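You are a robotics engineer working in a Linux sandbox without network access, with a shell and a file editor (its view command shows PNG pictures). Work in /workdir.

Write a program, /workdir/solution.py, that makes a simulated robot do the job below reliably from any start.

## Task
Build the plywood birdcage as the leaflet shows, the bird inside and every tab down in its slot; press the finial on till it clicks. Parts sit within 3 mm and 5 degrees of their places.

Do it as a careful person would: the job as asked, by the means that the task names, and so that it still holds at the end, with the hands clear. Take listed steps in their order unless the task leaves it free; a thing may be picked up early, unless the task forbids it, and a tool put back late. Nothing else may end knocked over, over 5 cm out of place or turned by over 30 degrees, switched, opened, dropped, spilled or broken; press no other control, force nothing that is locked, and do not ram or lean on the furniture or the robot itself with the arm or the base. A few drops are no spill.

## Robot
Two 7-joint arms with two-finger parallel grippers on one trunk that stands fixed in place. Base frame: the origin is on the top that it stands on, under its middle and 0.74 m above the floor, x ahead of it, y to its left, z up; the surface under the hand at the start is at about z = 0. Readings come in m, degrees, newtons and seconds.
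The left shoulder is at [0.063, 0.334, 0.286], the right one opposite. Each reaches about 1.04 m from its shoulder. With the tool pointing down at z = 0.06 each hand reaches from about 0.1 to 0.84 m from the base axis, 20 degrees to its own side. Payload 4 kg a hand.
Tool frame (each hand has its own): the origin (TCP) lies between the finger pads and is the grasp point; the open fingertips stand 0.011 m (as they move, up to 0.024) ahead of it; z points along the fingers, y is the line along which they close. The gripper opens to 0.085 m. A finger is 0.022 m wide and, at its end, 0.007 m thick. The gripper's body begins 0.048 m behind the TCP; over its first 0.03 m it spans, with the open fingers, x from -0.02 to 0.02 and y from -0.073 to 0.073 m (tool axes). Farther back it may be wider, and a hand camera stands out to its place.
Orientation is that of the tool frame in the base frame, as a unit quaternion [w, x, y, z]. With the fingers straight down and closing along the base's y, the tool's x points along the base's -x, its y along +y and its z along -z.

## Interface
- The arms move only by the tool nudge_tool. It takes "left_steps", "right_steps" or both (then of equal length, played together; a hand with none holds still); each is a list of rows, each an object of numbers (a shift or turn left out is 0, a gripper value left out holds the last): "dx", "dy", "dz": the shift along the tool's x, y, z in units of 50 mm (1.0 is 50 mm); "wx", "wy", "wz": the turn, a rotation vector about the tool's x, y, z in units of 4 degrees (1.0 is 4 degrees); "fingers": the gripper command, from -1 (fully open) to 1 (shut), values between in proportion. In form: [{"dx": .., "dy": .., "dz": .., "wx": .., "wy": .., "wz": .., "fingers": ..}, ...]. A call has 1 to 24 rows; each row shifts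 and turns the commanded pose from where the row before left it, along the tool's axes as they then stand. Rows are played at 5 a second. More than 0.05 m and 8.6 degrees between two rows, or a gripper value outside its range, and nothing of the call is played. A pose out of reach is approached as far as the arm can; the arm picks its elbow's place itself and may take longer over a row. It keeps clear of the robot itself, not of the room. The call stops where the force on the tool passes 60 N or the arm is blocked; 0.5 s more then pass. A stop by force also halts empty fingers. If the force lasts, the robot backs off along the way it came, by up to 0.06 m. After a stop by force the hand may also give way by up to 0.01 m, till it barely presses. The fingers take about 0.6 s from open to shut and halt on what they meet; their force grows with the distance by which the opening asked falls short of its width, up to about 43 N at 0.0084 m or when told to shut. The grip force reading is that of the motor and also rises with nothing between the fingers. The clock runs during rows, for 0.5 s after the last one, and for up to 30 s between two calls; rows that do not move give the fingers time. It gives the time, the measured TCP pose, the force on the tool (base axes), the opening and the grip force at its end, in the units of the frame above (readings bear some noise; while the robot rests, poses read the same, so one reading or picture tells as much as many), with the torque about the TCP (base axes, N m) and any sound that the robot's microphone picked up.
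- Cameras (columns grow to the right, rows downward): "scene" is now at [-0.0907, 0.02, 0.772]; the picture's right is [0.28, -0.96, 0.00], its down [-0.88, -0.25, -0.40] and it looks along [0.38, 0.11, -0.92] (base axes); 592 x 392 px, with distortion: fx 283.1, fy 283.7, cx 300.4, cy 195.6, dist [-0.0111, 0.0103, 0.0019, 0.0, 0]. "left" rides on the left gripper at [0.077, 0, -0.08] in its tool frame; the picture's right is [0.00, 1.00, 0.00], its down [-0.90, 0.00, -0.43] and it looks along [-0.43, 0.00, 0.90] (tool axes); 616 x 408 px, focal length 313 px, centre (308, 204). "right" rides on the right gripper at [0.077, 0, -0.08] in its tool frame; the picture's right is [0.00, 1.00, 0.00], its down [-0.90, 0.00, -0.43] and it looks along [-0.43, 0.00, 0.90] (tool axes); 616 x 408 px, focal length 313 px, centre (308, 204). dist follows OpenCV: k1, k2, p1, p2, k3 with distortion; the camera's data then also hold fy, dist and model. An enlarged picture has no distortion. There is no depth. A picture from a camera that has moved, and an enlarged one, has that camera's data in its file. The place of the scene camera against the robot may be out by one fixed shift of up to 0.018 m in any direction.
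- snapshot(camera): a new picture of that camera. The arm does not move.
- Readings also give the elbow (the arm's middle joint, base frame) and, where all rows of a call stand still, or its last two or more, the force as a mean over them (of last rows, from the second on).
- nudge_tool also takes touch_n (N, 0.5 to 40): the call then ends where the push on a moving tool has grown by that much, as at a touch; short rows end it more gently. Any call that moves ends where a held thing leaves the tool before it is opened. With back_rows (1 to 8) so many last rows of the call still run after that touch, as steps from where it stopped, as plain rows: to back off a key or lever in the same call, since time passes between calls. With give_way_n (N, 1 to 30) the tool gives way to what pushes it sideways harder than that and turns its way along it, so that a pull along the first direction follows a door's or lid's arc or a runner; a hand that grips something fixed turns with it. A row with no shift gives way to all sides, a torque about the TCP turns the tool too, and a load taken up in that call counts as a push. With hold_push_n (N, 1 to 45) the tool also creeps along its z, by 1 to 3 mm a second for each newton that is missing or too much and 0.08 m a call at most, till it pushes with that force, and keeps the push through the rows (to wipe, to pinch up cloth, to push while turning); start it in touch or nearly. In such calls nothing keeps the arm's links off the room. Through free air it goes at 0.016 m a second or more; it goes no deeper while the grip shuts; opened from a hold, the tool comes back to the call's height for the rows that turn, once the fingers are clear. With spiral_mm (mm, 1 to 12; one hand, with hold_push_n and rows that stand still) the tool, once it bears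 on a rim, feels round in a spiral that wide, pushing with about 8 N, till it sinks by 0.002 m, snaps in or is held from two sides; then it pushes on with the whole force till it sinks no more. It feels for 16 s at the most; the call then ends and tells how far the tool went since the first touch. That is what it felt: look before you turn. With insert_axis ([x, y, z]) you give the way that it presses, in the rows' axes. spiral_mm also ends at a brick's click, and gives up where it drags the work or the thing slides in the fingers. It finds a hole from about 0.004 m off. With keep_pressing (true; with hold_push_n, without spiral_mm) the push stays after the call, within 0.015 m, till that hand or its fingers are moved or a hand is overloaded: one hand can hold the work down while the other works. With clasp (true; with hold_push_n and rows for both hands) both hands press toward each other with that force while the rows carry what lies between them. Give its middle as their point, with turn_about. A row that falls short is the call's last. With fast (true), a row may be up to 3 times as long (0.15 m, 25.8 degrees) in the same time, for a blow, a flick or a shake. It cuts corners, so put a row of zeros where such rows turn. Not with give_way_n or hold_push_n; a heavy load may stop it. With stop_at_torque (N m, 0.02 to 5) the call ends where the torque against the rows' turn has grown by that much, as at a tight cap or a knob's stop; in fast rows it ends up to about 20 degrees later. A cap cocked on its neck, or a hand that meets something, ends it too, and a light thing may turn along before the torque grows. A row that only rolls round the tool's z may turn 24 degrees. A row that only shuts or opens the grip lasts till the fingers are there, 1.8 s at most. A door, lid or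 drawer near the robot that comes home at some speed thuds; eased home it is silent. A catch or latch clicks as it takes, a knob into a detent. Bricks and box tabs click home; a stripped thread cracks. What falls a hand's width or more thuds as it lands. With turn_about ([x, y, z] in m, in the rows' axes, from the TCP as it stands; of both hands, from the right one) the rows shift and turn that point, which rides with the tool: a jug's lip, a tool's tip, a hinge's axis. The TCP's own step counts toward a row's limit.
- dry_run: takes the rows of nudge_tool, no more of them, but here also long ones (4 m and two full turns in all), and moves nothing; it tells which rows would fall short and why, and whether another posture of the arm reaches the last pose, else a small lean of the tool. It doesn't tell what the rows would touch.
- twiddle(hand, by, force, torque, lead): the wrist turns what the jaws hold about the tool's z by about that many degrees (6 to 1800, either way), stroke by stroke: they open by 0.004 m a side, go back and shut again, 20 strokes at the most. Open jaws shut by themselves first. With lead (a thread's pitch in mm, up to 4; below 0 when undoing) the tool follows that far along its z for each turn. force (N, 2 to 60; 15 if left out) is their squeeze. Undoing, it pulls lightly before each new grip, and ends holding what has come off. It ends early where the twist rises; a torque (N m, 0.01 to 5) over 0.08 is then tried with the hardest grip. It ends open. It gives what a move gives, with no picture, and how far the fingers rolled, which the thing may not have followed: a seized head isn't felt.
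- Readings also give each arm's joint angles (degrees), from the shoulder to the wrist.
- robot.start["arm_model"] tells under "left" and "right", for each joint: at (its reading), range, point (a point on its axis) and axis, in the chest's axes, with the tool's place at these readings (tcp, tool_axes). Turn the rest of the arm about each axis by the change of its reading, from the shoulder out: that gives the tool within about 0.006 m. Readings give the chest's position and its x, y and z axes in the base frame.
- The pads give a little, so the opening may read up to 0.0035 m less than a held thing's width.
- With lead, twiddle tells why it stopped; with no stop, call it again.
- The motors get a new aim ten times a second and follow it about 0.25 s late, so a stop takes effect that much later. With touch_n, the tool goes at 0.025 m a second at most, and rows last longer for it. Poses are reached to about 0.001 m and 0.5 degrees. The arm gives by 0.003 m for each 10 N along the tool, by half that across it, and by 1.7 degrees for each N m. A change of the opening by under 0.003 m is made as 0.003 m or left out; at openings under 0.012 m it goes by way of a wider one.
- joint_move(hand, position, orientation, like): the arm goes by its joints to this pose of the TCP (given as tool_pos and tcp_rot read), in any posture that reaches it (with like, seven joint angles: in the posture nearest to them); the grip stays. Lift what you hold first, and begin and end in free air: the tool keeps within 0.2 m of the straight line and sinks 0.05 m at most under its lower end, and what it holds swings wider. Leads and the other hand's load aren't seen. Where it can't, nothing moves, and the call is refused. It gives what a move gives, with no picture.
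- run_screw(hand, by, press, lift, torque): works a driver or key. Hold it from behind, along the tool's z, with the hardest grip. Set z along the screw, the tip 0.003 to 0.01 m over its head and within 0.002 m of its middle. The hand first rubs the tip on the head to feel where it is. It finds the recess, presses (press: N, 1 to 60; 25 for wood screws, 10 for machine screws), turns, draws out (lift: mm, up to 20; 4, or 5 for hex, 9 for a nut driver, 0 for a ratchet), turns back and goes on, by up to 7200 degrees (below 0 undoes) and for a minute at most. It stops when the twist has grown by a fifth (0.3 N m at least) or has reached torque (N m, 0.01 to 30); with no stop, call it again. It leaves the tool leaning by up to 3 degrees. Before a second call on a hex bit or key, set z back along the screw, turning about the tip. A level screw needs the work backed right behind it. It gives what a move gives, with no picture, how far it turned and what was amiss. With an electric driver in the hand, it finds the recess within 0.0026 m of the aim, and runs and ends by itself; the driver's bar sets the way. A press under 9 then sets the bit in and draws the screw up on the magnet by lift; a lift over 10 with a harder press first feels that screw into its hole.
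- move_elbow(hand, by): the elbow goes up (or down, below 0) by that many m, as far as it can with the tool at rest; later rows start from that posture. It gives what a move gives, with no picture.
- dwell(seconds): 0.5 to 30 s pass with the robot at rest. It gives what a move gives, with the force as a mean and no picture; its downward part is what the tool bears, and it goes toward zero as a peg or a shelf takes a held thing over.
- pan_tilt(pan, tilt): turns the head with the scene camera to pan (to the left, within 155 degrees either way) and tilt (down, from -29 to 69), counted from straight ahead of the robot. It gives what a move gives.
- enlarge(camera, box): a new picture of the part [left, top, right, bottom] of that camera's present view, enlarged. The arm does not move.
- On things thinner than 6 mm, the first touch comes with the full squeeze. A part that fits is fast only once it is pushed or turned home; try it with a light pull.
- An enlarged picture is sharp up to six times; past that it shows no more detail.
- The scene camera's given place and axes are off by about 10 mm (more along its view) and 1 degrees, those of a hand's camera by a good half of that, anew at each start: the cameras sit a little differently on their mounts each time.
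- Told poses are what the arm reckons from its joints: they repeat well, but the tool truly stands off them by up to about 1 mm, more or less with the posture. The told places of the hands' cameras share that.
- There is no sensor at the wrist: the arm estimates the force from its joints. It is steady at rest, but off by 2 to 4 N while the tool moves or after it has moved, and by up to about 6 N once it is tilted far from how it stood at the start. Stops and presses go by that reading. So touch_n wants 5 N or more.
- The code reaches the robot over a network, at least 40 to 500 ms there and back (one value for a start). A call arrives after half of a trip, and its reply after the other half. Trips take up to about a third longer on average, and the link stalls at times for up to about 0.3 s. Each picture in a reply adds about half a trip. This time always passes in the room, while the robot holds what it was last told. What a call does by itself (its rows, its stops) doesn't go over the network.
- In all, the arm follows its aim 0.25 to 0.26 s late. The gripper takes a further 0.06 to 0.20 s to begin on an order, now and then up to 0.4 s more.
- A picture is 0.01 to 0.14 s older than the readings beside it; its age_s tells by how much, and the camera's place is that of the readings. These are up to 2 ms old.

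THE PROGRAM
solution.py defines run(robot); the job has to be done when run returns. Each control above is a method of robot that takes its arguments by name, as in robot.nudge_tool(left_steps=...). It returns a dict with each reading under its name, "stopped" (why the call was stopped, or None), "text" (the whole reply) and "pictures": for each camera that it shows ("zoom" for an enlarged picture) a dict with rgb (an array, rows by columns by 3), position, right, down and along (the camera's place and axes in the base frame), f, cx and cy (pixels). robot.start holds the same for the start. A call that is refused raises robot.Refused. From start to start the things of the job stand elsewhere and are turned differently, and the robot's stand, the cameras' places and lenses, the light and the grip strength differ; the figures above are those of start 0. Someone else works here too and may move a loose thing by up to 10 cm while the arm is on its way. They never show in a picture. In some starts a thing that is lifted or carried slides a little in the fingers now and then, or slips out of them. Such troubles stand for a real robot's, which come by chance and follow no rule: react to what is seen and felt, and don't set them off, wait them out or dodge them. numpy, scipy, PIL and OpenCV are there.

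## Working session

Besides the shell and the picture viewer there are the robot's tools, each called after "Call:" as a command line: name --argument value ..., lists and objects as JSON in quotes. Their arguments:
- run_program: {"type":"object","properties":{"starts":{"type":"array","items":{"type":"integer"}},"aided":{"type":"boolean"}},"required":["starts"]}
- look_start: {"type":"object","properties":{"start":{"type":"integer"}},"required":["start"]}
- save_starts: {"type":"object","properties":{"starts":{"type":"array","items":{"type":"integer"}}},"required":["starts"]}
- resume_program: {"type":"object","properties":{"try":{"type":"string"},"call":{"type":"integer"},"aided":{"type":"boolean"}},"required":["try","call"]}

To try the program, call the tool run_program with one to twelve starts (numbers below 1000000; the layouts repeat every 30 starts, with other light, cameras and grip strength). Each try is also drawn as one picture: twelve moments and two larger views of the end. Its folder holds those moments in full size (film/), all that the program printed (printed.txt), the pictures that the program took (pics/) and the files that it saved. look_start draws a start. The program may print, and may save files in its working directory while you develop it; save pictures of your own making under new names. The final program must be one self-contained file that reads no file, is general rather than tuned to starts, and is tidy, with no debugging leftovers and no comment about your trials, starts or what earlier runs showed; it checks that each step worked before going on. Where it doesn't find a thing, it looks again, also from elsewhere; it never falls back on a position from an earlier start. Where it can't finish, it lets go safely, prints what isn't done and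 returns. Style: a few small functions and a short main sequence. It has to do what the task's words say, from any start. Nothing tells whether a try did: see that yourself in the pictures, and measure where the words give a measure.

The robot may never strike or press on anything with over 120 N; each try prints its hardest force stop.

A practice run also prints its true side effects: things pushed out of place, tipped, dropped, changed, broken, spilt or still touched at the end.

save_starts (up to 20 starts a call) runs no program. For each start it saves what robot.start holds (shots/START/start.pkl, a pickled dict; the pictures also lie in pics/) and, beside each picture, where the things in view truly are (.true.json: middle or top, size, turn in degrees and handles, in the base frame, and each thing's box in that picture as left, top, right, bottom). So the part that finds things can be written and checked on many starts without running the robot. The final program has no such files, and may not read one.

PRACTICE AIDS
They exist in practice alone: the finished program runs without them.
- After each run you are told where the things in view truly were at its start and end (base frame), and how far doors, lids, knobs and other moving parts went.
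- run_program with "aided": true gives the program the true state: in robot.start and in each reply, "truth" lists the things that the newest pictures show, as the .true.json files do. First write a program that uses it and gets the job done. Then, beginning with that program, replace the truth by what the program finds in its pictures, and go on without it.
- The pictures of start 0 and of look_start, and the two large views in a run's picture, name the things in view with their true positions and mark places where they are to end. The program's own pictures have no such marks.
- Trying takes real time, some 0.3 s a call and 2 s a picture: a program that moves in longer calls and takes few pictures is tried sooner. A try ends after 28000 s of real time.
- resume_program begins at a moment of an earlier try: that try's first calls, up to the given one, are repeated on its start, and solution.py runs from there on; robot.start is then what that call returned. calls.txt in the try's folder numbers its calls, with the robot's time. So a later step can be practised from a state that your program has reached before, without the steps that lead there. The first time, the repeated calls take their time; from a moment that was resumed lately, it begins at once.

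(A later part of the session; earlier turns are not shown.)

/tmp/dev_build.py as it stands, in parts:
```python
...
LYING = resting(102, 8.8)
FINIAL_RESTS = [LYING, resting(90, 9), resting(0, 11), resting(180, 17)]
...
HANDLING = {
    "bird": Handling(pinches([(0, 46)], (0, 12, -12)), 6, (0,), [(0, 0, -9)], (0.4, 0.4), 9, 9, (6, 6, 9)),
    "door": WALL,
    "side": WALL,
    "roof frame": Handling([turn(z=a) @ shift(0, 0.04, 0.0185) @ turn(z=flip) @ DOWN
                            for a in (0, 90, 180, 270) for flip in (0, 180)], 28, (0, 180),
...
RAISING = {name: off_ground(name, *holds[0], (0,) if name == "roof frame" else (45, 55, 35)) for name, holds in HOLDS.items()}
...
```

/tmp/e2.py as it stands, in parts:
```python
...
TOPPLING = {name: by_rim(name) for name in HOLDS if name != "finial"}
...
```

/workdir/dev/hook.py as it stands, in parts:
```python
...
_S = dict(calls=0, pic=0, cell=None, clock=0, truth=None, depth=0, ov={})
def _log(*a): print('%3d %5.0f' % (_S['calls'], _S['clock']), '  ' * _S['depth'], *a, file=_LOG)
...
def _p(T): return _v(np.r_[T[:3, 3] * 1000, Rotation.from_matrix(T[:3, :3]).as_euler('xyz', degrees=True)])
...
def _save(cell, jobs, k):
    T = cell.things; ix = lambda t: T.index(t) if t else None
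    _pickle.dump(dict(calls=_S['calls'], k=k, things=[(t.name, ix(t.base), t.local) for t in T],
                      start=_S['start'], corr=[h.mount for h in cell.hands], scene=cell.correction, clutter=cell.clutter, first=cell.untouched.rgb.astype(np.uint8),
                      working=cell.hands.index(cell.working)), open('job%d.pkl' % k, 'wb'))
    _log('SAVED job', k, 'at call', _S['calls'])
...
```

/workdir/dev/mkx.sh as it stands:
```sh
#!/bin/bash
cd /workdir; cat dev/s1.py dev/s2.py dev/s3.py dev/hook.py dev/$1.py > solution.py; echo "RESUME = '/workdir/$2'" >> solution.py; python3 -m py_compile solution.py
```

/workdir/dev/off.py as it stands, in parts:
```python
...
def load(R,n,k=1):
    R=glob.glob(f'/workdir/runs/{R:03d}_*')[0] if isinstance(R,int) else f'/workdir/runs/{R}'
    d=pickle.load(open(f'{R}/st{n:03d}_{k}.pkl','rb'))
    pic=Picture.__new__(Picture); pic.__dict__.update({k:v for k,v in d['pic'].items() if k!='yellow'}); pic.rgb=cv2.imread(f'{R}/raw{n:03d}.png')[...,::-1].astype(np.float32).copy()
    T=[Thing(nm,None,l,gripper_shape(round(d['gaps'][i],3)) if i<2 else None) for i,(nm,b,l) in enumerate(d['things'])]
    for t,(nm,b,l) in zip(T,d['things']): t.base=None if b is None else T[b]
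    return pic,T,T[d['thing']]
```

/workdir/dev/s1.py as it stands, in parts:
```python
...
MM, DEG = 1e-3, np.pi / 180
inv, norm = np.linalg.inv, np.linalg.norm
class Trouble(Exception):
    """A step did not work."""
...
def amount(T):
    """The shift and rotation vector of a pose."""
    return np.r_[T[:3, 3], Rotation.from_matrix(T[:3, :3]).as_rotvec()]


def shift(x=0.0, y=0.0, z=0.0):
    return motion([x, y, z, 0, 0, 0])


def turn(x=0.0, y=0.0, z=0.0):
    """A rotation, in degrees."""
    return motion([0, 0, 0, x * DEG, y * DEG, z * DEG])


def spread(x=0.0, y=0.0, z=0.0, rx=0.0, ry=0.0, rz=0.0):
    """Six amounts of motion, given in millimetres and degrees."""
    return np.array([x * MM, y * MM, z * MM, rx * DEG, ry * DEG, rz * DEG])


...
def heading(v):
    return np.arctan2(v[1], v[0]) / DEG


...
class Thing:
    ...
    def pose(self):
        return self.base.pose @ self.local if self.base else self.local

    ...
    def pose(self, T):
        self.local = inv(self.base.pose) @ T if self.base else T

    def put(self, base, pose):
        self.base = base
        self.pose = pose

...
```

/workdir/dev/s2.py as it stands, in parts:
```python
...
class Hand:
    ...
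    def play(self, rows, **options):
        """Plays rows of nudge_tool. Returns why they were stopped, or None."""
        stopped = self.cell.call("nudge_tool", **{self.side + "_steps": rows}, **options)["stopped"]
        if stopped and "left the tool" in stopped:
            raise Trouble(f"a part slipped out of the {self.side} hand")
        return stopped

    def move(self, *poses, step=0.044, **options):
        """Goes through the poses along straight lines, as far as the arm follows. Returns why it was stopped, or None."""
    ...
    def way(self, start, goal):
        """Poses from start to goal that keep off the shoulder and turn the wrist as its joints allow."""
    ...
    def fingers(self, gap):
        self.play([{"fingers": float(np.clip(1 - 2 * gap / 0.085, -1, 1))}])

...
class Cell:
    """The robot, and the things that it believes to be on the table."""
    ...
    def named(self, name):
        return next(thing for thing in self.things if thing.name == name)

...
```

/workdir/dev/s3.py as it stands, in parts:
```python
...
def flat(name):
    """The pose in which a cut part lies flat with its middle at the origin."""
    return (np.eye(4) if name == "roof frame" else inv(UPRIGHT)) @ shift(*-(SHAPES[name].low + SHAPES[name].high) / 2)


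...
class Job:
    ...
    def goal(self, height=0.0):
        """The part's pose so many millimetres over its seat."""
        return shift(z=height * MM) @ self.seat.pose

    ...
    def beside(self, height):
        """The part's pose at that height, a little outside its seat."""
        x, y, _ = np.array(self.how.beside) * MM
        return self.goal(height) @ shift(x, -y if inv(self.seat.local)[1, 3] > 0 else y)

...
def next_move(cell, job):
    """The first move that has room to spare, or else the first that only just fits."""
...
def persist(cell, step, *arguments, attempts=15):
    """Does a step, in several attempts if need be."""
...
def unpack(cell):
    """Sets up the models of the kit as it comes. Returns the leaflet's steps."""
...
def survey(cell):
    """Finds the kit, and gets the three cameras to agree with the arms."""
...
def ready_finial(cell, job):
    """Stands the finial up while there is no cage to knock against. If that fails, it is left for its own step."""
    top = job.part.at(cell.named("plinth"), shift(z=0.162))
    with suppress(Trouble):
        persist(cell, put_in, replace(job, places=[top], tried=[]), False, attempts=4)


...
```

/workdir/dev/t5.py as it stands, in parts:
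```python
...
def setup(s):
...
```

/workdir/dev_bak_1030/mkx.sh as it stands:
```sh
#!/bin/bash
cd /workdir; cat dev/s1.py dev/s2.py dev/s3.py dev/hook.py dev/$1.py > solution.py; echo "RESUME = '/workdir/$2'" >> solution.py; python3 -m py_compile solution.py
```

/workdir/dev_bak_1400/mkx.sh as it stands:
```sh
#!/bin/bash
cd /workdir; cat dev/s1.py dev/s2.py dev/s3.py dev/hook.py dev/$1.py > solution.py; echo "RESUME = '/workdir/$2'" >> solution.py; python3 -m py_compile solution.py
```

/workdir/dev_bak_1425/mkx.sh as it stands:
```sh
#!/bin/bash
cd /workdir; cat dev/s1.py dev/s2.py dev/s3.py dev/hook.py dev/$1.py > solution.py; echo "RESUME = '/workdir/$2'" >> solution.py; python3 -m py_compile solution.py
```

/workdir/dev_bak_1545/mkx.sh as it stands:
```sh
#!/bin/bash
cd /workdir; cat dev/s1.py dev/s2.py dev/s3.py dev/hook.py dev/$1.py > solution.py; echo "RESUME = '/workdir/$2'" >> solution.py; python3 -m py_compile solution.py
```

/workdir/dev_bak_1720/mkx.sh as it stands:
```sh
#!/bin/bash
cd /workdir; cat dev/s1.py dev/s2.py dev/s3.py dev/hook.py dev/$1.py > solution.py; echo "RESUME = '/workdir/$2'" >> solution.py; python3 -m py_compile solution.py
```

```bash
cd /workdir; cat dev/hook.py dev/main.py; cat dev/x6.py; cat dev/t31.py; cat dev/t5.py
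```

```text
# ================================================================ development hooks (not in the final program)
import sys as _sys, pickle as _pickle, time as _time, os as _os, copyreg as _copyreg
_LOG = open('log.txt', 'w', buffering=1) if 'OFFLINE' not in globals() else _sys.stdout
_TR = open('trace.txt', 'w', buffering=1) if 'OFFLINE' not in globals() else _sys.stdout
_S = dict(calls=0, pic=0, cell=None, clock=0, truth=None, depth=0, ov={})
def _log(*a): print('%3d %5.0f' % (_S['calls'], _S['clock']), '  ' * _S['depth'], *a, file=_LOG)
def _v(v): return '[' + ' '.join('%.2f' % x for x in v) + ']'
def _a(T): return _v(amount(T) / spread(1, 1, 1, 1, 1, 1))
def _p(T): return _v(np.r_[T[:3, 3] * 1000, Rotation.from_matrix(T[:3, :3]).as_euler('xyz', degrees=True)])
def _overlay(pic, things, wanted):
    im = np.clip(pic.rgb[..., ::-1], 0, 255).astype(np.uint8).copy() if pic.n not in _S['ov'] else _S['ov'][pic.n]
    pts, along, step = visible_edges(pic, things, wanted)
    if len(pts):
        at, across = edge_pixels(pic, apply(inv(pic.pose), pts), along @ pic.pose[:3, :3])
        for u, o in zip(at, find_edges(pic.showing(wanted[0]), at, across, step, 2.5)):
            cv2.circle(im, (int(u[0]*16), int(u[1]*16)), 10, (0,255,0) if abs(o) < 1.2 else (0,0,255), -1, cv2.LINE_AA, 4)
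    _S['ov'] = {pic.n: im}
    cv2.imwrite('ov%03d.jpg' % pic.n, im)
class _Over(Exception): pass
_call = Cell.call
def _call2(self, control, **kw):
    if _S['clock'] > _S.get('limit', 1450): raise _Over
    _S['calls'] += 1; _S['cell'] = self
    r = _call(self, control, **kw)
    _S['clock'] = r.get('clock', _S['clock']); _S['truth'] = r.get('truth', _S['truth'])
    if control != 'enlarge':
        side = kw.get('hand') or ('left' if 'left_steps' in kw else 'right'); h = self.hands[side == 'right']
        print(_S['calls'], '%.1f' % _S['clock'], control[:5], side[0], len(kw.get(side + '_steps', [])), _p(h.pose), np.degrees(h.angles).round().astype(int).tolist(), 'elb', r.get(side + '_elbow'), 'F', r.get(side + '_contact_force'), 'gap', h.gap, str(r.get('stopped') or '')[:60], file=_TR)
    extra = [l for l in r['text'].split('\n') if not l.startswith(('left', 'right', 'clock', 'chest', 'head pan', 'hardest', 'stops so'))] if control != 'enlarge' else []
    if [l for l in extra if 'changed by as much' not in l]: _log('!', control, ' | '.join(l[:130] for l in extra if 'changed by as much' not in l), [r.get(h + '_contact_force') for h in ('left', 'right') if h + '_steps' in kw], [k for k in r if k.startswith('sound')])
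    return r
Cell.call = _call2
_picture = Cell.picture
def _picture2(self, *a):
    pic = _picture(self, *a); pic.n = _S['calls']; cv2.imwrite('ov%03d.jpg' % pic.n, pic.rgb[..., ::-1].astype(np.uint8)); return pic
Cell.picture = _picture2
def _dump(pic, things, thing, name):
    if getattr(pic, 'dumped', 0) < 4:
        pic.dumped = getattr(pic, 'dumped', 0) + 1; cv2.imwrite('raw%03d.png' % pic.n, pic.rgb[..., ::-1].astype(np.uint8)) if pic.dumped == 1 else 0
        _pickle.dump(dict(pic={k: v for k, v in pic.__dict__.items() if k != 'rgb'}, thing=things.index(thing), gaps=[h.gap for h in _S['cell'].hands],
                          things=[(t.name, things.index(t.base) if t.base else None, t.local) for t in things]), open('st%03d_%d.pkl' % (pic.n, pic.dumped), 'wb'))
_scan, _fit = scan, fit
def scan(pic, things, thing, span, tolerance, frame=None, wanted=None):
    _dump(pic, things, thing, 'scan'); b = thing.pose; r = _scan(pic, things, thing, span, tolerance, frame, wanted)
    _S['last'] = pic, things, wanted or [t for t in things if t.rides_on(thing)]
    if not _S.get('quiet'): _log('scan', thing.name, '%.2f' % r, _a(inv(b) @ thing.pose))
    return r
def fit(pic, things, thing, slack, reach=2 * MM, frame=None, wanted=None):
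    _dump(pic, things, thing, 'fit'); b = thing.pose; r = _fit(pic, things, thing, slack, reach, frame, wanted)
    if not _S.get('quiet'):
        _log('fit ', thing.name, '%.2f' % r, _a(inv(b) @ thing.pose), '->', _p(thing.pose)); _overlay(pic, things, wanted or [t for t in things if t.rides_on(thing)])
    return r
_best_of = best_of
def best_of(thing, guesses, judge, least=0.0):
    q = _S.get('quiet'); _S['quiet'] = 1; L = []; b = thing.pose; _S['last'] = None
    r = _best_of(thing, guesses, lambda: (L.append(judge()), L[-1])[1], least); _S['quiet'] = q
    _log('best', thing.name, _v(sorted(L)[::-1][:4]), 'moved %.1f' % (1000 * norm((b - thing.pose)[:3, 3])), _p(thing.pose))
    if _S['last']: _overlay(*_S['last'])
    return r
_NAMES = {'door': 'cage door', 'side': 'cage side', 'bird': 'yellow bird', 'finial': 'yellow finial', 'plinth': 'cage plinth'}
def _truth(part):
    L = [t for t in _S['truth'] or [] if t['name'] == _NAMES.get(part.name, part.name)]
    if not L: return ''
    c = apply(part.pose, (part.shape.low + part.shape.high) / 2); t = min(L, key=lambda t: norm(t['centre'] - c))
    return 'TRUE %s-est %s yaw %s tilt %s' % (part.name, _v((t['centre'] - c) * 1000), t.get('yaw'), t.get('tilt'))
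def _wrap(name, after=None):
    if name not in globals(): return
    f = globals()[name]
    def g(*a, **k):
        _log(name, *[x.name if isinstance(x, Thing) else x.part.name if isinstance(x, Job) else x.side if isinstance(x, Hand) else x for x in a if isinstance(x, (Thing, Job, Hand, int, float, tuple))])
        _S['depth'] += 1; c = _S['calls']
        try: r = f(*a, **k)
        except Trouble as e: _log('TROUBLE', e); raise
        finally: _S['depth'] -= 1
        if after: _log('  =', after(r, *a), 'calls', _S['calls'] - c)
        return r
    globals()[name] = g
def _wrap1(name, after):
    f = globals()[name]
    def g(*a, **k):
        c = _S['calls']; r = f(*a, **k); _log(name, after(r, *a), k or '', 'calls', _S['calls'] - c); return r
    globals()[name] = g
_J = lambda h: np.degrees(h.angles).round().astype(int).tolist()
_wrap('calibrate', lambda r, cell, hand, pl: _a(hand.mount) + _p(pl.pose) + _truth(pl))
_kind = lambda job: 'job' if job.how is HANDLING[job.part.name] else 'raise' if job.how is RAISING[job.part.name] else 'topple' if job.how is TOPPLING.get(job.part.name) else 'lay%d' % LAYING[job.part.name].index(job.how)
_wrap1('plan', lambda r, cell, job, *a: '%s %s %s k%s seat %s on %s' % (_kind(job), job.part.name, job.hand.side, job.tried[-1][2], _p(job.seat.pose), job.base and job.base.name) if r else _kind(job) + ' NONE')
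_changes = changes
def changes(cell, job, before):
    r = list(islice(_changes(cell, job, before), 6)); _log('changes', [p[:2].round(3).tolist() for p in r], _truth(job.part)); return iter(r)
_wrap('grasp', lambda r, job: 'gap %s inhand %s J %s %s' % (job.hand.gap, _a(job.part.local @ job.grip), _J(job.hand), _truth(job.part)))
_wrap1('settle', lambda r, job, height, off: str(off) + _a(inv(job.goal(height)) @ job.part.pose))
_wrap1('lower', lambda r, job, height, force: '%s %s %s %s' % (force, _a(inv(job.goal()) @ job.part.pose), job.hand.cell.reply[job.hand.side + '_contact_force'], _truth(job.part)))
for _n in ('measure_plate', 'measure_finial', 'measure_raised'): _wrap1(_n, lambda r, cell, job: 'inhand %s J %s %s' % (_a(job.part.local @ job.grip), _J(job.hand), _truth(job.part)))
_wrap1('carry', lambda r, cell, job, goal: 'at ' + _p(job.hand.pose))
_wrap1('let_go', lambda r, job, seat: _truth(job.part))
_wrap1('sits_right', lambda r, cell, job: str(r) + _truth(job.part))
for _n in ('pick', 'insert', 'spot_finial', 'regroup', 'regrip', 'set_down', 'search', 'search_finial', 'ready_finial', 'press', 'withdraw'): _wrap(_n)

def _save(cell, jobs, k):
    T = cell.things; ix = lambda t: T.index(t) if t else None
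    _pickle.dump(dict(calls=_S['calls'], k=k, things=[(t.name, ix(t.base), t.local) for t in T],
                      start=_S['start'], corr=[h.mount for h in cell.hands], scene=cell.correction, clutter=cell.clutter, first=cell.untouched.rgb.astype(np.uint8),
                      working=cell.hands.index(cell.working)), open('job%d.pkl' % k, 'wb'))
    _log('SAVED job', k, 'at call', _S['calls'])
def _load(robot, path):
    d = _pickle.load(open(path, 'rb')); now = robot.start
    class R: start = d['start']
    cell = Cell(R); cell.robot = robot; _S.update(calls=d['calls'], start=d['start'], cell=cell)
    cell.reply = now if 'left_tool_pos' in now else robot.dwell(seconds=0.5)
    for h, c in zip(cell.hands, d['corr']): h.mount = c; h.update()
    jobs = unpack(cell)
    for t, (name, b, local) in list(zip(cell.things, d['things']))[2:]: t.base, t.local = None if b is None else cell.things[b], local
    cell.correction, cell.clutter, cell.working = d['scene'], d['clutter'], cell.hands[d['working']]
    cell.untouched = Picture.__new__(Picture); cell.untouched.rgb = d['first'].astype(np.float32)
    return cell, jobs, d['k']


def run(robot):
    if RESUME:
        cell, jobs, first = _load(robot, RESUME)
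    else:
        _S['start'] = robot.start
        cell, first = Cell(robot), 0
        jobs = unpack(cell)
        survey(cell)
    try:
        if not RESUME:
            _save(cell, jobs, -1)
        if not RESUME or first < 0:
            ready_finial(cell, jobs[-1])
            if first <= k < LAST:
                _save(cell, jobs, k)
                persist(cell, put_in, job)
        print('ALL DONE', cell.clicked)
    except Trouble as e:
        print('FAILED', job.part.name, e)
    except _Over:
        return print('OVER TIME')
    _S['limit'] = 1e9
    with suppress(Trouble): persist(cell, withdraw, attempts=3)


def run(robot):
    cell, jobs, first = _load(robot, RESUME)
    _S['calls'] = 209; _S['limit'] = 1500
    job = jobs[3]
    job.before = cell.overview(REGION)
    job.before.rgb = cv2.imread('/workdir/runs/044_start317/ov199.jpg')[..., ::-1].astype(np.float32).copy()
    job.part.put(None, shift(0.3488, 0.1613, 0.18) @ turn(z=-109))
    try:
        persist(cell, put_in, job)
        print('DONE')
    except Trouble as e:
        print('FAILED', e)
    except _Over:
        print('OVER')
import sys; sys.argv=['x']; __name__='t'
exec(open('/workdir/dev/t5.py').read())
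def loadjob(path):
    d=pickle.load(open(path,'rb')); r=R(); r.start=d['start']; cell=Cell(r); jobs=unpack(cell)
    for t,(name,b,local) in list(zip(cell.things,d['things']))[2:]: t.base,t.local=None if b is None else cell.things[b],local
    cell.clutter=d['clutter']; return cell,jobs
# planner on the true layouts
import sys,pickle,time,json,glob; sys.path.insert(0,'dev')
for f in('s1','s2','s3','ov'): exec(open(f'dev/{f}.py').read())
class R: pass
def setup(s):
    r=R(); r.start=pickle.load(open(f'shots/{s}/start.pkl','rb')); cell=Cell(r)
    L=json.load(open(f'shots/{s}/pics/000_scene.true.json'))['things']
    T={t['name'].split()[-1]:t for t in L}
    T['leaflet']=[t for t in L if t['name']=='birdcage leaflet'][0]
    jobs=unpack(cell)
    for n in BASES: t=T[n]; y=t['yaw']; cell.named(n).pose=shift(*t['centre'][:2])@turn(z=(y+45)%90-135 if n=='plinth' else y)
    ax=np.arange(0,1.3,.003),np.arange(-.9,.9,.003); x,y=np.meshgrid(*ax,indexing="ij"); L=shift(*T['leaflet']['centre'][:2])@turn(z=T['leaflet']['yaw']+90)
    eye=cell.lens.pose[:3,3]; P=apply(L,np.array([(-.096,-.21,0),(-.096,.21,0),(.034,.21,.265),(.034,-.21,.265)])); P=eye[:2]+(P[:,:2]-eye[:2])*eye[2]/(eye[2]-P[:,2:])
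    m=np.zeros(x.shape,np.uint8); cv2.fillPoly(m,[np.round((P-(0,-.9))/.003).astype(np.int32)[:,::-1].copy()],1)
    cell.clutter=RegularGridInterpolator(ax,(distance_transform_edt(m)-distance_transform_edt(1-m))*.003,bounds_error=False,fill_value=-1)
    return cell,jobs,T
def tag(cell,job):
    try: m=next_move(cell,job)
    except Trouble: return 'X'
    return (m.hand.side[0] if m.how is RAISING[job.part.name] else 'D' if m is job else '+')
if __name__=='__main__':
  for s in range(int(sys.argv[1]),int(sys.argv[2])):
    cell,jobs,T=setup(s); o=[]; t0=time.time()
    for job in jobs[:8]:
        if plan(cell,job):
            h,g=job.hand,job.grip; cell.working=h
            o.append('%s%d(%.1f,%.1f)'%(h.side[0],job.tried[0][2],merit(cell,job,h,[job.part.pose@g])[0],merit(cell,job,h,[job.goal()@g],job.aside(g))[0]))
        else: o.append('NONE'); job.seat=job.seats[0]
        job.part.put(job.base,job.goal())
    job=jobs[8]; p=np.array(T['finial']['centre']); f=''
    for yaw in range(0,360,45):
        job.part.pose=shift(*p[:2],ground(cell,p))@turn(z=yaw)@LYING; job.tried.clear(); f+=tag(cell,job)
    print(s,*o,f,round(time.time()-t0,1),flush=True)
```

```bash
cd /workdir; for d in runs/046* runs/044*; do echo $d $(stat -c '%y' $d/calls.txt | cut -c12-19) $(ls -tr $d/pics | head -1) $(stat -c '%y' $d/pics/$(ls -tr $d/pics | head -1) | cut -c12-19) $(tail -1 $d/calls.txt | cut -c1-50) $(wc -l < $d/calls.txt); done; ls runs/046_start34 | head; cat runs/046_start34/printed.txt | head -30
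```

```text
runs/046_start30 00:00:00 535_zoom.png 00:00:00 501 1061.6 s joint_move 501
runs/046_start31 00:00:00 422_zoom.png 00:00:00 388 843.8 s joint_move 388
runs/046_start32 00:00:00 497_zoom.png 00:00:00 469 984.1 s joint_move 469
runs/046_start33 00:00:00 418_zoom.png 00:00:00 381 866.0 s joint_move 381
runs/046_start34 00:00:00 518_zoom.png 00:00:00 466 1006.1 s enlarge 466
runs/046_start35 00:00:00 387_zoom.png 00:00:00 360 756.9 s joint_move 360
runs/046_start36 00:00:00 936_zoom.png 00:00:00 866 2413.5 s enlarge 866
runs/046_start37 00:00:00 420_zoom.png 00:00:00 395 821.5 s joint_move 395
runs/046_start38 00:00:00 428_zoom.png 00:00:00 393 998.3 s joint_move 393
runs/046_start39 00:00:00 438_zoom.png 00:00:00 404 837.7 s joint_move 404
runs/046_start40 00:00:00 412_zoom.png 00:00:00 383 851.5 s joint_move 383
runs/046_start41 00:00:00 427_zoom.png 00:00:00 397 1008.3 s joint_move 397
runs/044_start303 00:00:00 558_zoom.png 00:00:00 506 1452.0 s nudge_tool 506
runs/044_start310 00:00:00 439_zoom.png 00:00:00 401 902.8 s joint_move 401
runs/044_start311 00:00:00 424_zoom.png 00:00:00 389 822.9 s joint_move 389
runs/044_start314 00:00:00 414_zoom.png 00:00:00 380 835.6 s joint_move 380
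runs/044_start317 00:00:00 409_zoom.png 00:00:00 353 1459.7 s nudge_tool 353
runs/044_start318 00:00:00 426_zoom.png 00:00:00 390 842.6 s joint_move 390
runs/044_start320 00:00:00 421_zoom.png 00:00:00 390 862.7 s joint_move 390
runs/044_start325 00:00:00 413_zoom.png 00:00:00 380 836.4 s joint_move 380
runs/044_start326 00:00:00 415_zoom.png 00:00:00 381 834.3 s joint_move 381
runs/044_start328 00:00:00 404_zoom.png 00:00:00 370 875.4 s joint_move 370
runs/044_start5 00:00:00 410_zoom.png 00:00:00 375 797.4 s joint_move 375
runs/044_start8 00:00:00 422_zoom.png 00:00:00 389 886.2 s joint_move 389
calls.txt
film
film.png
pics
printed.txt
solution.py
Setback: a part slipped out of the left hand.
The bird is in.
The door is in.
The side is in.
The side is in.
The side is in.
Setback: a part slipped out of the left hand.
Setback: a part slipped out of the right hand.
The roof frame is in.
Setback: the fingers did not get down to the slotted arch.
Setback: no hand can take the slotted arch.
Setback: no hand can take the slotted arch.
Setback: no hand can take the slotted arch.
Setback: no hand can take the slotted arch.
Setback: no hand can take the slotted arch.
Setback: no hand can take the slotted arch.
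Setback: no hand can take the slotted arch.
Setback: no hand can take the slotted arch.
Setback: no hand can take the slotted arch.
Setback: no hand can take the slotted arch.
Setback: no hand can take the slotted arch.
Setback: no hand can take the slotted arch.
Setback: no hand can take the slotted arch.
Setback: no hand can take the slotted arch.
Stopped: too many setbacks. Not done: slotted arch, spiked arch, finial.
```

```bash
cd /workdir; ls runs/046_start34/film; ls runs/046_start34/pics | tail -12; grep -n "SAVED\|ready_fin" runs/044_start311/log.txt; tail -2 runs/044_start311/log.txt; grep -h "left the tool" runs/04[345]*/log.txt | cut -c1-200 | head -40
```

```text
00_0s.png
01_43s.png
02_75s.png
03_120s.png
04_183s.png
05_236s.png
06_330s.png
07_410s.png
08_574s.png
09_804s.png
10_893s.png
11_1006s.png
497_zoom.json
497_zoom.png
501_zoom.json
501_zoom.png
505_zoom.json
505_zoom.png
509_zoom.json
509_zoom.png
514_zoom.json
514_zoom.png
518_zoom.json
518_zoom.png
65: 60   131  SAVED job -1 at call 60
66: 60   131  ready_finial finial
94:101   254  SAVED job 0 at call 101
119:128   307  SAVED job 1 at call 128
143:156   364  SAVED job 2 at call 156
167:185   425  SAVED job 3 at call 185
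192:217   485  SAVED job 4 at call 217
216:246   547  SAVED job 5 at call 246
241:273   604  SAVED job 6 at call 273
265:300   657  SAVED job 7 at call 300
291:333   719  SAVED job 8 at call 333
385   812    ! nudge_tool heard: snap [[-0.3, -1.0, -1.8]] []
387   814  withdraw
146   356    ! nudge_tool stopped in row 5 (left hand): the held thing left the tool; the commanded pose is now the measured one [[-0.5, 0.9, -0.2]] []
 75   168      ! nudge_tool heard: thud | stopped in row 13 (right hand): the held thing left the tool; the commanded pose is now the measured one [[-1.2, 0.2, 1.3]] []
160   485    ! nudge_tool stopped in row 4 (right hand): the held thing left the tool; the commanded pose is now the measured one [[0.6, 2.2, 0.9]] []
368   868      ! nudge_tool stopped in row 4 (left hand): the held thing left the tool; the commanded pose is now the measured one [[-0.3, -1.3, -2.1]] []
 92   223      ! nudge_tool heard: thud | stopped in row 10 (right hand): the held thing left the tool; the commanded pose is now the measured one [[-0.7, 0.0, 1.7]] []
176   416    ! nudge_tool stopped in row 7 (left hand): the held thing left the tool; the commanded pose is now the measured one [[-0.1, 1.2, 1.0]] []
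270   601    ! nudge_tool stopped in row 1 (left hand): the held thing left the tool; the commanded pose is now the measured one [[-2.9, 1.5, 3.9]] []
313   682      ! nudge_tool stopped in row 4 (left hand): the held thing left the tool; the commanded pose is now the measured one [[0.3, -1.1, 0.1]] []
129   339    ! nudge_tool heard: thud | stopped in row 11 (left hand): the held thing left the tool; the commanded pose is now the measured one [[-0.6, -0.3, -2.3]] []
237   640    ! nudge_tool stopped in row 1 (right hand): the held thing left the tool; the commanded pose is now the measured one [[-0.1, 0.5, -0.2]] []
209   523    ! nudge_tool heard: thud | stopped in row 9 (left hand): the held thing left the tool; the commanded pose is now the measured one [[-1.0, 0.6, -0.7]] []
 78   188      ! nudge_tool heard: thud | stopped in row 7 (left hand): the held thing left the tool; the commanded pose is now the measured one [[-1.1, 1.1, 2.3]] []
223   485    ! nudge_tool stopped in row 3 (right hand): the held thing left the tool; the commanded pose is now the measured one [[-0.3, 0.2, -0.5]] []
211   512    ! nudge_tool stopped in row 1 (right hand): the held thing left the tool; the commanded pose is now the measured one [[-0.8, 1.3, 2.5]] []
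242   690    ! nudge_tool stopped in row 10 (left hand): the held thing left the tool; the commanded pose is now the measured one [[0.2, 3.7, -0.2]] []
288   836      ! nudge_tool stopped in row 1 (right hand): the held thing left the tool; the commanded pose is now the measured one [[2.5, -1.1, 1.4]] []
```

View /workdir/runs/046_start34/film.png

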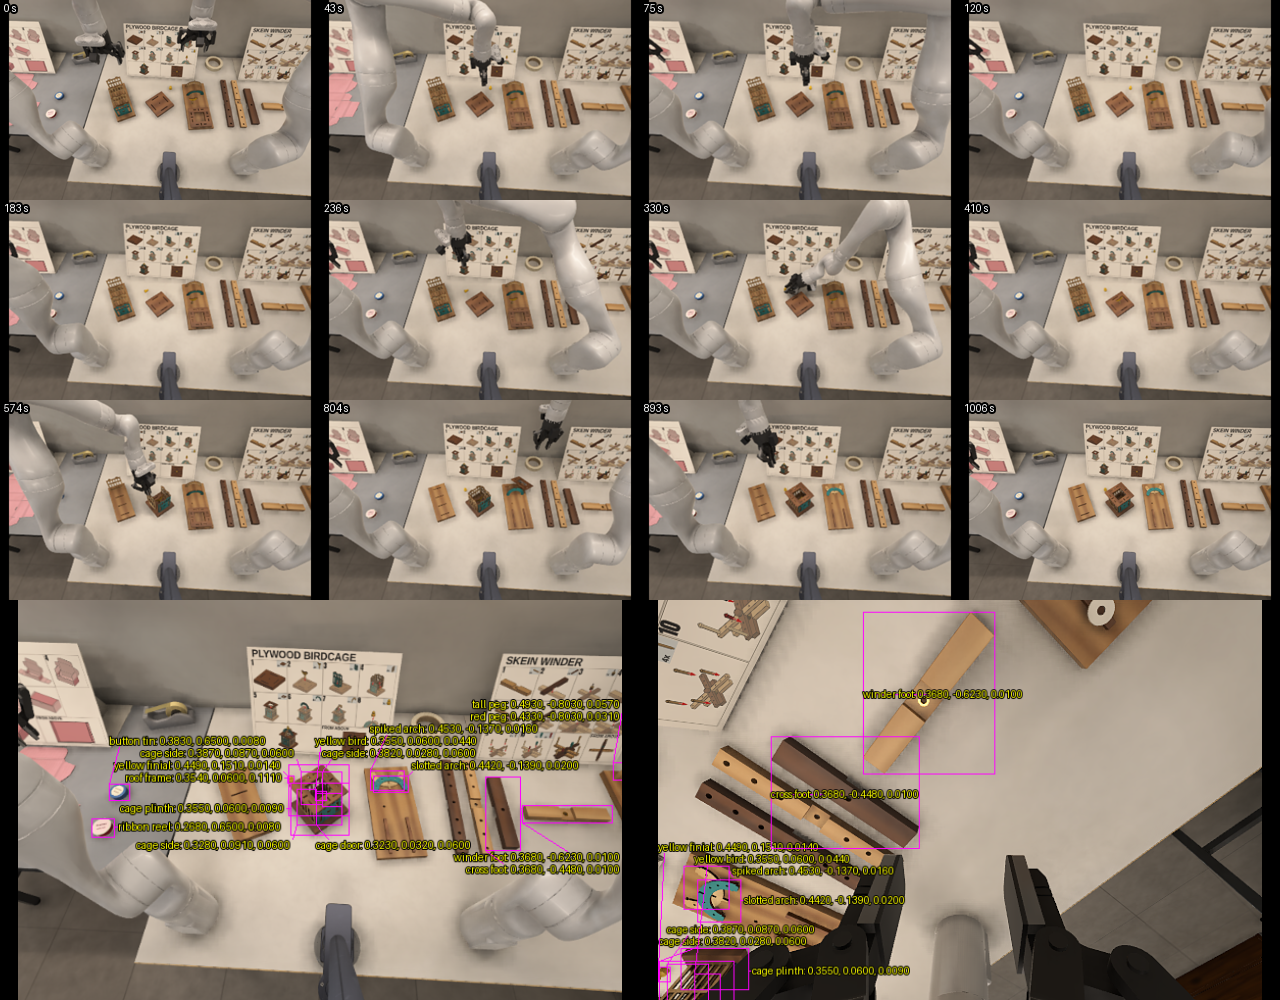

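```bash
cd /workdir; cat > dev/t52.py <<'EOF'
import sys; sys.argv=['x']; __name__='t'
exec(open('/workdir/dev/t5.py').read())
def kind(m): return 'job' if m.how is HANDLING[m.part.name] else 'raise' if m.how is RAISING[m.part.name] else 'topple' if m.how is TOPPLING.get(m.part.name) else 'lay'
def tag(cell,job):
    t0=time.time()
    try: m=next_move(cell,job)
    except Trouble: return 'X %.0f'%(time.time()-t0)
    return kind(m)+m.hand.side[0]+' %.0f'%(time.time()-t0)
cell,jobs,T=setup(4)
for job in jobs[:6]: job.seat=job.seats[0]; job.part.put(job.base,job.goal())
b=cell.named('board'); print(b.pose[:3,3],heading(b.pose[:,0]), cell.named('spiked arch').middle)
job=jobs[6]
for yaw in (0,180):
  job.part.put(None, shift(0.442,-0.139,0.020)@turn(z=heading(b.pose[:,0])+yaw)@flat('slotted arch')); job.tried.clear()
  print('phantom',yaw,tag(cell,job))
sp=cell.named('spiked arch'); sp.put(None, shift(0.453,-0.137,0.016)@turn(z=heading(b.pose[:,0]))@flat('spiked arch'))
for yaw in (0,180):
  job.part.put(None, shift(0.442,-0.139,0.020)@turn(z=heading(b.pose[:,0])+yaw)@flat('slotted arch')); job.tried.clear()
  print('true',yaw,tag(cell,job))
cell,jobs,T=setup(6)
for job in jobs[:8]: job.seat=job.seats[0]; job.part.put(job.base,job.goal())
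job=jobs[8]
for p in ((0.559,0.526),(0.6,0.6),(0.7,0.3),(0.1,0.1),(0.05,-0.15)):
  for rest in (FINIAL_RESTS[2],LYING,turn(z=90)@LYING):
    job.part.put(None,shift(*p)@rest); job.tried.clear(); print(p,tag(cell,job))
EOF
python dev/t52.py
```

```text
[ 0.36  -0.147  0.   ] -84.0 [ 0.48182893 -0.13419526  0.04      ]
phantom 0 layr 7
phantom 180 layr 9
true 0 layr 9
true 180 layr 10
(0.559, 0.526) jobl 0
(0.559, 0.526) layl 5
(0.559, 0.526) raisel 1
(0.6, 0.6) jobl 0
(0.6, 0.6) layl 5
(0.6, 0.6) layl 5
(0.7, 0.3) jobl 0
(0.7, 0.3) layl 23
(0.7, 0.3) raisel 22
(0.1, 0.1) jobr 0
(0.1, 0.1) layr 4
(0.1, 0.1) layr 3
(0.05, -0.15) raiser 2
(0.05, -0.15) raisel 3
(0.05, -0.15) layl 12
```

```bash
cd /workdir; for d in runs/*; do if [ -f $d/log.txt ]; then echo "$(echo $d | sed 's/.*start//') $(grep -c 'left the tool' $d/log.txt) $(tail -1 $d/calls.txt | awk '{print $1}')"; fi; done | sort -n | awk '{a[$1]=a[$1]" "$2"/"$3} END {for (k in a) print k, a[k]}' | sort -n; python - <<'EOF'
import pickle
for s in range(30):
    d=pickle.load(open(f'/workdir/shots/{s}/start.pkl','rb')); print(s,d['left_tool_pos'],d['right_tool_pos'],end=' | ')
EOF
```

```text
0  0/144 0/164 0/298 0/32 0/5 0/73 0/74 1/523 2/422
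1  0/379
2  0/121 0/151 0/197 0/210 0/266 0/267 0/275 0/339 0/51 0/98 1/475 2/149
3  0/185 0/304 0/347 0/350 0/369 0/377 0/39 0/601 0/97
4  0/204 0/378 0/745 1/475
5  0/51 2/237 2/375 3/653
6  0/40 0/408 1/499 1/538
7  0/435 0/50
8  0/364 0/466 0/47 1/389 1/596 2/396
9  0/503 0/52 1/363 1/421 1/421 2/292
10  0/194 0/400 0/50
11  0/137 0/3 0/331
12  0/448
13  0/369 0/479 1/200
14  0/264 0/282 0/385 1/127
15  0/383
16  1/466 1/474 2/424 2/853
17  0/3
19  0/439
21  0/376 0/642
22  0/186 0/409
23  0/375
24  1/273 1/593 2/462 2/646 2/660 3/576
27  0/3
29  0/388
303  2/506
310  0/401
311  0/389
314  0/380
317  1/353 2/348
318  0/390
320  0/390
325  0/380
326  0/381
328  0/370
0 [0.433, 0.4157, 0.3121] [0.3745, -0.0316, 0.3431] | 1 [0.425, 0.1774, 0.3297] [0.4255, -0.172, 0.3046] | 2 [0.442, 0.3173, 0.2485] [0.3686, -0.0738, 0.3457] | 3 [0.4236, 0.1816, 0.3412] [0.43, -0.1632, 0.3095] | 4 [0.3999, 0.2274, 0.3051] [0.4575, -0.0549, 0.2705] | 5 [0.4687, 0.2751, 0.3311] [0.4426, -0.1265, 0.3292] | 6 [0.4559, 0.2957, 0.2748] [0.3667, -0.0853, 0.3339] | 7 [0.4323, 0.3293, 0.279] [0.4517, -0.0854, 0.2754] | 8 [0.3608, 0.2857, 0.3476] [0.3746, -0.0372, 0.3371] | 9 [0.4872, 0.2407, 0.2655] [0.4428, -0.1243, 0.2599] | 10 [0.4755, 0.2623, 0.3001] [0.4325, -0.1555, 0.2739] | 11 [0.479, 0.2552, 0.251] [0.4442, -0.1219, 0.2628] | 12 [0.5079, 0.3101, 0.3023] [0.4393, -0.1369, 0.259] | 13 [0.3842, 0.5284, 0.349] [0.3765, 0.003, 0.3491] | 14 [0.485, 0.2452, 0.2896] [0.4367, -0.144, 0.3129] | 15 [0.4022, 0.2237, 0.3283] [0.4414, -0.1291, 0.3162] | 16 [0.4701, 0.2735, 0.3496] [0.5052, -0.2007, 0.2614] | 17 [0.4267, 0.172, 0.3314] [0.5115, -0.1846, 0.2417] | 18 [0.4876, 0.2396, 0.3327] [0.4501, -0.0952, 0.2583] | 19 [0.444, 0.3142, 0.2938] [0.3754, -0.0261, 0.261] | 20 [0.4975, 0.2201, 0.3099] [0.5225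, -0.2576, 0.246] | 21 [0.425, 0.1757, 0.3225] [0.485, -0.2454, 0.2713] | 22 [0.4594, 0.2909, 0.3289] [0.4456, -0.1119, 0.3292] | 23 [0.4577, 0.4111, 0.2529] [0.3762, 0.0075, 0.2638] | 24 [0.4356, 0.1481, 0.341] [0.4106, -0.2066, 0.3506] | 25 [0.4191, 0.1906, 0.265] [0.4338, -0.1516, 0.2742] | 26 [0.4061, 0.216, 0.2811] [0.4439, -0.1197, 0.307] | 27 [0.4707, 0.2712, 0.3197] [0.4231, -0.1793, 0.3405] | 28 [0.4006, 0.2255, 0.2951] [0.3664, -0.0849, 0.3471] | 29 [0.415, 0.1977, 0.277] [0.4838, -0.2479, 0.2667] | 
```

```bash
cd /workdir; for f in runs/0[34]*/log.txt; do grep -n 'left the tool' $f | while IFS=: read n rest; do c=$(echo $rest | awk '{print $1}'); prev=$(head -$((n-1)) $f | grep -E "grasp|insert|carry|measure|lower|settle|set_down|regrip" | tail -1 | cut -c1-40); echo "$(dirname $f | cut -c6-) $prev | $(echo $rest | grep -o 'row [0-9]*') | $(grep "^$c " $(dirname $f)/trace.txt | cut -d' ' -f4-8)"; done; done | head -60
```

```text
032_start13  68   150  insert bird | row 5 | 
032_start16 221   457    grasp roof frame | row 6 | 
032_start16 333   663    set_down finial 0.032 | row 7 | 
032_start24 132   244  insert side | row 1 | 
032_start24 608  1018    regrip spiked arch | row 21 | 
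032_start6 268   471  insert finial | row 6 | 
032_start9 213   404  insert slotted arch | row 4 | 
033_start16 369   758  insert finial | row 4 | 
033_start24 134   246  insert side | row 7 | 
033_start6 325   572  insert finial | row 8 | 
033_start8 196   363    grasp roof frame | row 6 | 
033_start8 278   508  insert spiked arch | row 5 | 
035_start14  82   189    grasp slotted arch | row 5 | 
036_start0 289   572  insert spiked arch | row 14 | 
036_start24 302   574  set_down finial finial | row 20 | 
036_start24 325   634  set_down finial finial | row 10 | 
039_start0 252   510  insert slotted arch | row 3 | l 12 [437.50 -75.80 209.20
039_start0 270   546  insert slotted arch | row 4 | l 12 [437.40 -76.20 249.90
039_start24  75   156    carry at [356.30 5.00 124.0 | row 1 | l 14 [363.80 0.40 111.70
039_start24 234   490  insert side | row 1 | r 13 [347.90 174.10 155.80
039_start24 377   765  insert spiked arch | row 5 | l 17 [462.80 -154.80 259.30
040_start16 128   273    grasp side | row 4 | r 4 [375.40 229.30 136.80
040_start16 131   278      ! nudge_tool stopped in r | row 1 | r 1 [375.40 229.20 136.80
040_start2  72   152    carry at [248.30 85.60 261. | row 7 | r 8 [254.10 80.00 148.90
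040_start24 474  1026  insert finial | row 8 | l 18 [354.10 387.00 294.00
040_start5  73   158  insert bird | row 10 | l 10 [304.40 68.10 260.40
040_start5 176   503  set_down bird bird | row 10 | l 18 [345.90 149.80 261.20
040_start8 355   652  insert roof frame | row 11 | l 15 [221.50 -61.00 260.00
043_start16 145   354  insert door | row 5 | l 9 [320.20 161.00 264.50
043_start24  74   165    set_down finial finial | row 13 | r 18 [332.30 -92.10 273.80
043_start24 159   484  insert door | row 4 | r 10 [231.20 177.20 259.60
043_start4 365   862    grasp slotted arch | row 4 | l 4 [422.30 -141.10 97.20
043_start5  91   216      carry at [111.10 149.90 2 | row 10 | r 13 [111.40 149.80 110.20
043_start5 174   410    carry at [305.10 66.50 261. | row 7 | l 8 [311.80 63.90 131.30
043_start5 269   599    measure_raised inhand [-10. | row 1 | l 1 [284.40 54.20 49.90
043_start9 310   677    grasp slotted arch | row 4 | l 4 [311.70 -175.50 96.30
044_start303 128   335  insert bird | row 11 | l 11 [266.60 11.10 260.80
044_start303 233   637    measure_raised inhand [-5.8 | row 1 | r 1 [289.40 3.50 52.40
044_start317 208   520  insert side | row 9 | l 16 [368.10 158.20 263.50
044_start5  77   183      carry at [510.90 -209.20  | row 7 | l 13 [511.50 -208.80 172.40
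044_start5 222   484  insert side | row 3 | r 11 [350.70 267.10 216.60
044_start8 210   510  insert side | row 1 | r 18 [267.90 234.10 167.30
045_start317 241   682    carry at [338.20 356.10 290 | row 10 | l 10 [336.30 355.90 111.00
045_start317 283   829    grasp side | row 1 | r 1 [477.20 309.50 42.40grep: runs/032_start13/trace.txt: No such file or directory
grep: runs/032_start16/trace.txt: No such file or directory
grep: runs/032_start16/trace.txt: No such file or directory
grep: runs/032_start24/trace.txt: No such file or directory
grep: runs/032_start24/trace.txt: No such file or directory
grep: runs/032_start6/trace.txt: No such file or directory
grep: runs/032_start9/trace.txt: No such file or directory
grep: runs/033_start16/trace.txt: No such file or directory
grep: runs/033_start24/trace.txt: No such file or directory
grep: runs/033_start6/trace.txt: No such file or directory
grep: runs/033_start8/trace.txt: No such file or directory
grep: runs/033_start8/trace.txt: No such file or directory
grep: runs/035_start14/trace.txt: No such file or directory
grep: runs/036_start0/trace.txt: No such file or directory
grep: runs/036_start24/trace.txt: No such file or directory
grep: runs/036_start24/trace.txt: No such file or directory
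```

```bash
cd /workdir; cat > dev/x7.py <<'EOF'


# drop drills: the fingers are opened on purpose so that the recovery gets exercised
_DRILLS = {
    (0.425, 0.1774): ((1, 2, 3, 4, 5, 6, 7), [('roof frame', 'carry', 0.45), ('slotted arch', 'carry', 0.55), ('spiked arch', 'sight_seat', 0)]),
    (0.4236, 0.1816): ((1, 2, 3, 4, 5, 6, 7), [('roof frame', 'sight_seat', 0), ('slotted arch', 'carry', 0.95), ('spiked arch', 'carry', 0.25)]),
    (0.4323, 0.3293): ((1, 2, 3, 4, 5, 6, 7), [('roof frame', 'carry', 0.85), ('slotted arch', 'sight_seat', 0), ('spiked arch', 'carry', 0.7)]),
    (0.4755, 0.2623): ((1, 2, 3, 4, 5, 6, 7), [('roof frame', 'feel_slide', 0), ('slotted arch', 'carry', 0.25), ('spiked arch', 'carry', 0.95)]),
    (0.5079, 0.3101): ((0, 1, 2, 3, 4), [('bird', 'carry', 0.9), ('door', 'carry', 0.3), ('side', 'carry', 0.95), ('side', 'sight_seat', 0)]),
    (0.4022, 0.2237): ((0, 1, 2, 3, 4), [('bird', 'carry', 0.45), ('door', 'carry', 0.85), ('side', 'carry', 0.6), ('side', 'feel_slide', 0)]),
    (0.444, 0.3142): ((-1, 1, 2, 3, 4, 5, 6, 7, 8), [('finial', 'carry', 0.5), ('finial', 'sight_seat', 0), ('finial', 'carry', 0.8)]),
    (0.4594, 0.2909): ((-1, 1, 2, 3, 4, 5, 6, 7, 8), [('finial', 'carry', 0.7), ('finial', 'sight_seat', 0), ('finial', 'carry', 0.95)]),
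}
_TODO = []
def _due(job, stage):
    return _S.get('armed') and _TODO and _TODO[0][:2] == (job.part.name, stage)
_carry = carry
def carry(cell, job, goal):
    if not _due(job, 'carry'):
        return _carry(cell, job, goal)
    share, hand = _TODO.pop(0)[2], job.hand
    def go(*way, **k):
        del hand.go
        n = max(1, min(len(way) - 1, int(share * len(way))))
        hand.go(*way[:n], within=0.02)
        v = amount(inv(hand.pose) @ way[n]); v = v / max(1, norm(v[:3]) / 0.03, norm(v[3:]) / (6 * DEG)) / spread(50, 50, 50, 4, 4, 4)
        row = dict(zip(("dx", "dy", "dz", "wx", "wy", "wz"), v.tolist()))
        hand.play([dict(row, fingers=float(1 - 2 * job.opening / 0.085)), {k: x * 0.5 for k, x in row.items()}, {'dx': 0}])
        _log('DRILL DROP', job.part.name, _p(job.part.pose)); _S['armed'] = False
        raise Trouble('drill')
    hand.go = go
    return _carry(cell, job, goal)
def _drop_after(name):
    f = globals()[name]
    def g(*a):
        job = a[-1]
        if name == 'feel_slide' and _due(job, name):
            job.hand.go(job.beside(job.how.clear + 25) @ inv(job.part.local), step=0.02, touch_n=10)
        else:
            r = f(*a)
        if _due(job, name):
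            _TODO.pop(0); job.hand.fingers(job.opening + 0.012); _log('DRILL DROP', job.part.name, _p(job.part.pose)); _S['armed'] = False
            job.hand.move(shift(z=0.06) @ job.hand.pose)
            raise Trouble('drill')
        return r
    globals()[name] = g
_drop_after('sight_seat'); _drop_after('feel_slide')
_pick = pick
def pick(cell, job):
    _pick(cell, job)
    if job.part.name == 'finial': _S['armed'] = True

def run(robot):
    _S['start'] = robot.start; _S['limit'] = 1750
    steps, drills = _DRILLS[tuple(robot.start['left_tool_pos'][:2])]; _TODO.extend(drills)
    cell = Cell(robot); jobs = unpack(cell); survey(cell)
    try:
        for k in steps:
            _save(cell, jobs, k); _S['armed'] = True
            ready_finial(cell, jobs[-1]) if k < 0 else persist(cell, put_in, jobs[k])
        print('ALL DONE', cell.clicked, _TODO)
    except Trouble as e:
        print('FAILED', jobs[k].part.name, e)
    except _Over:
        return print('OVER TIME')
    _S['limit'] = 1e9
    with suppress(Trouble): persist(cell, withdraw, attempts=3)
EOF
dev/mkx.sh x7 none; python - <<'EOF'
import pickle
d=pickle.load(open('/workdir/shots/1/start.pkl','rb')); print(type(d['left_tool_pos']), tuple(d['left_tool_pos'][:2]))
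EOF
```

```text
<class 'list'> (0.425, 0.1774)
```

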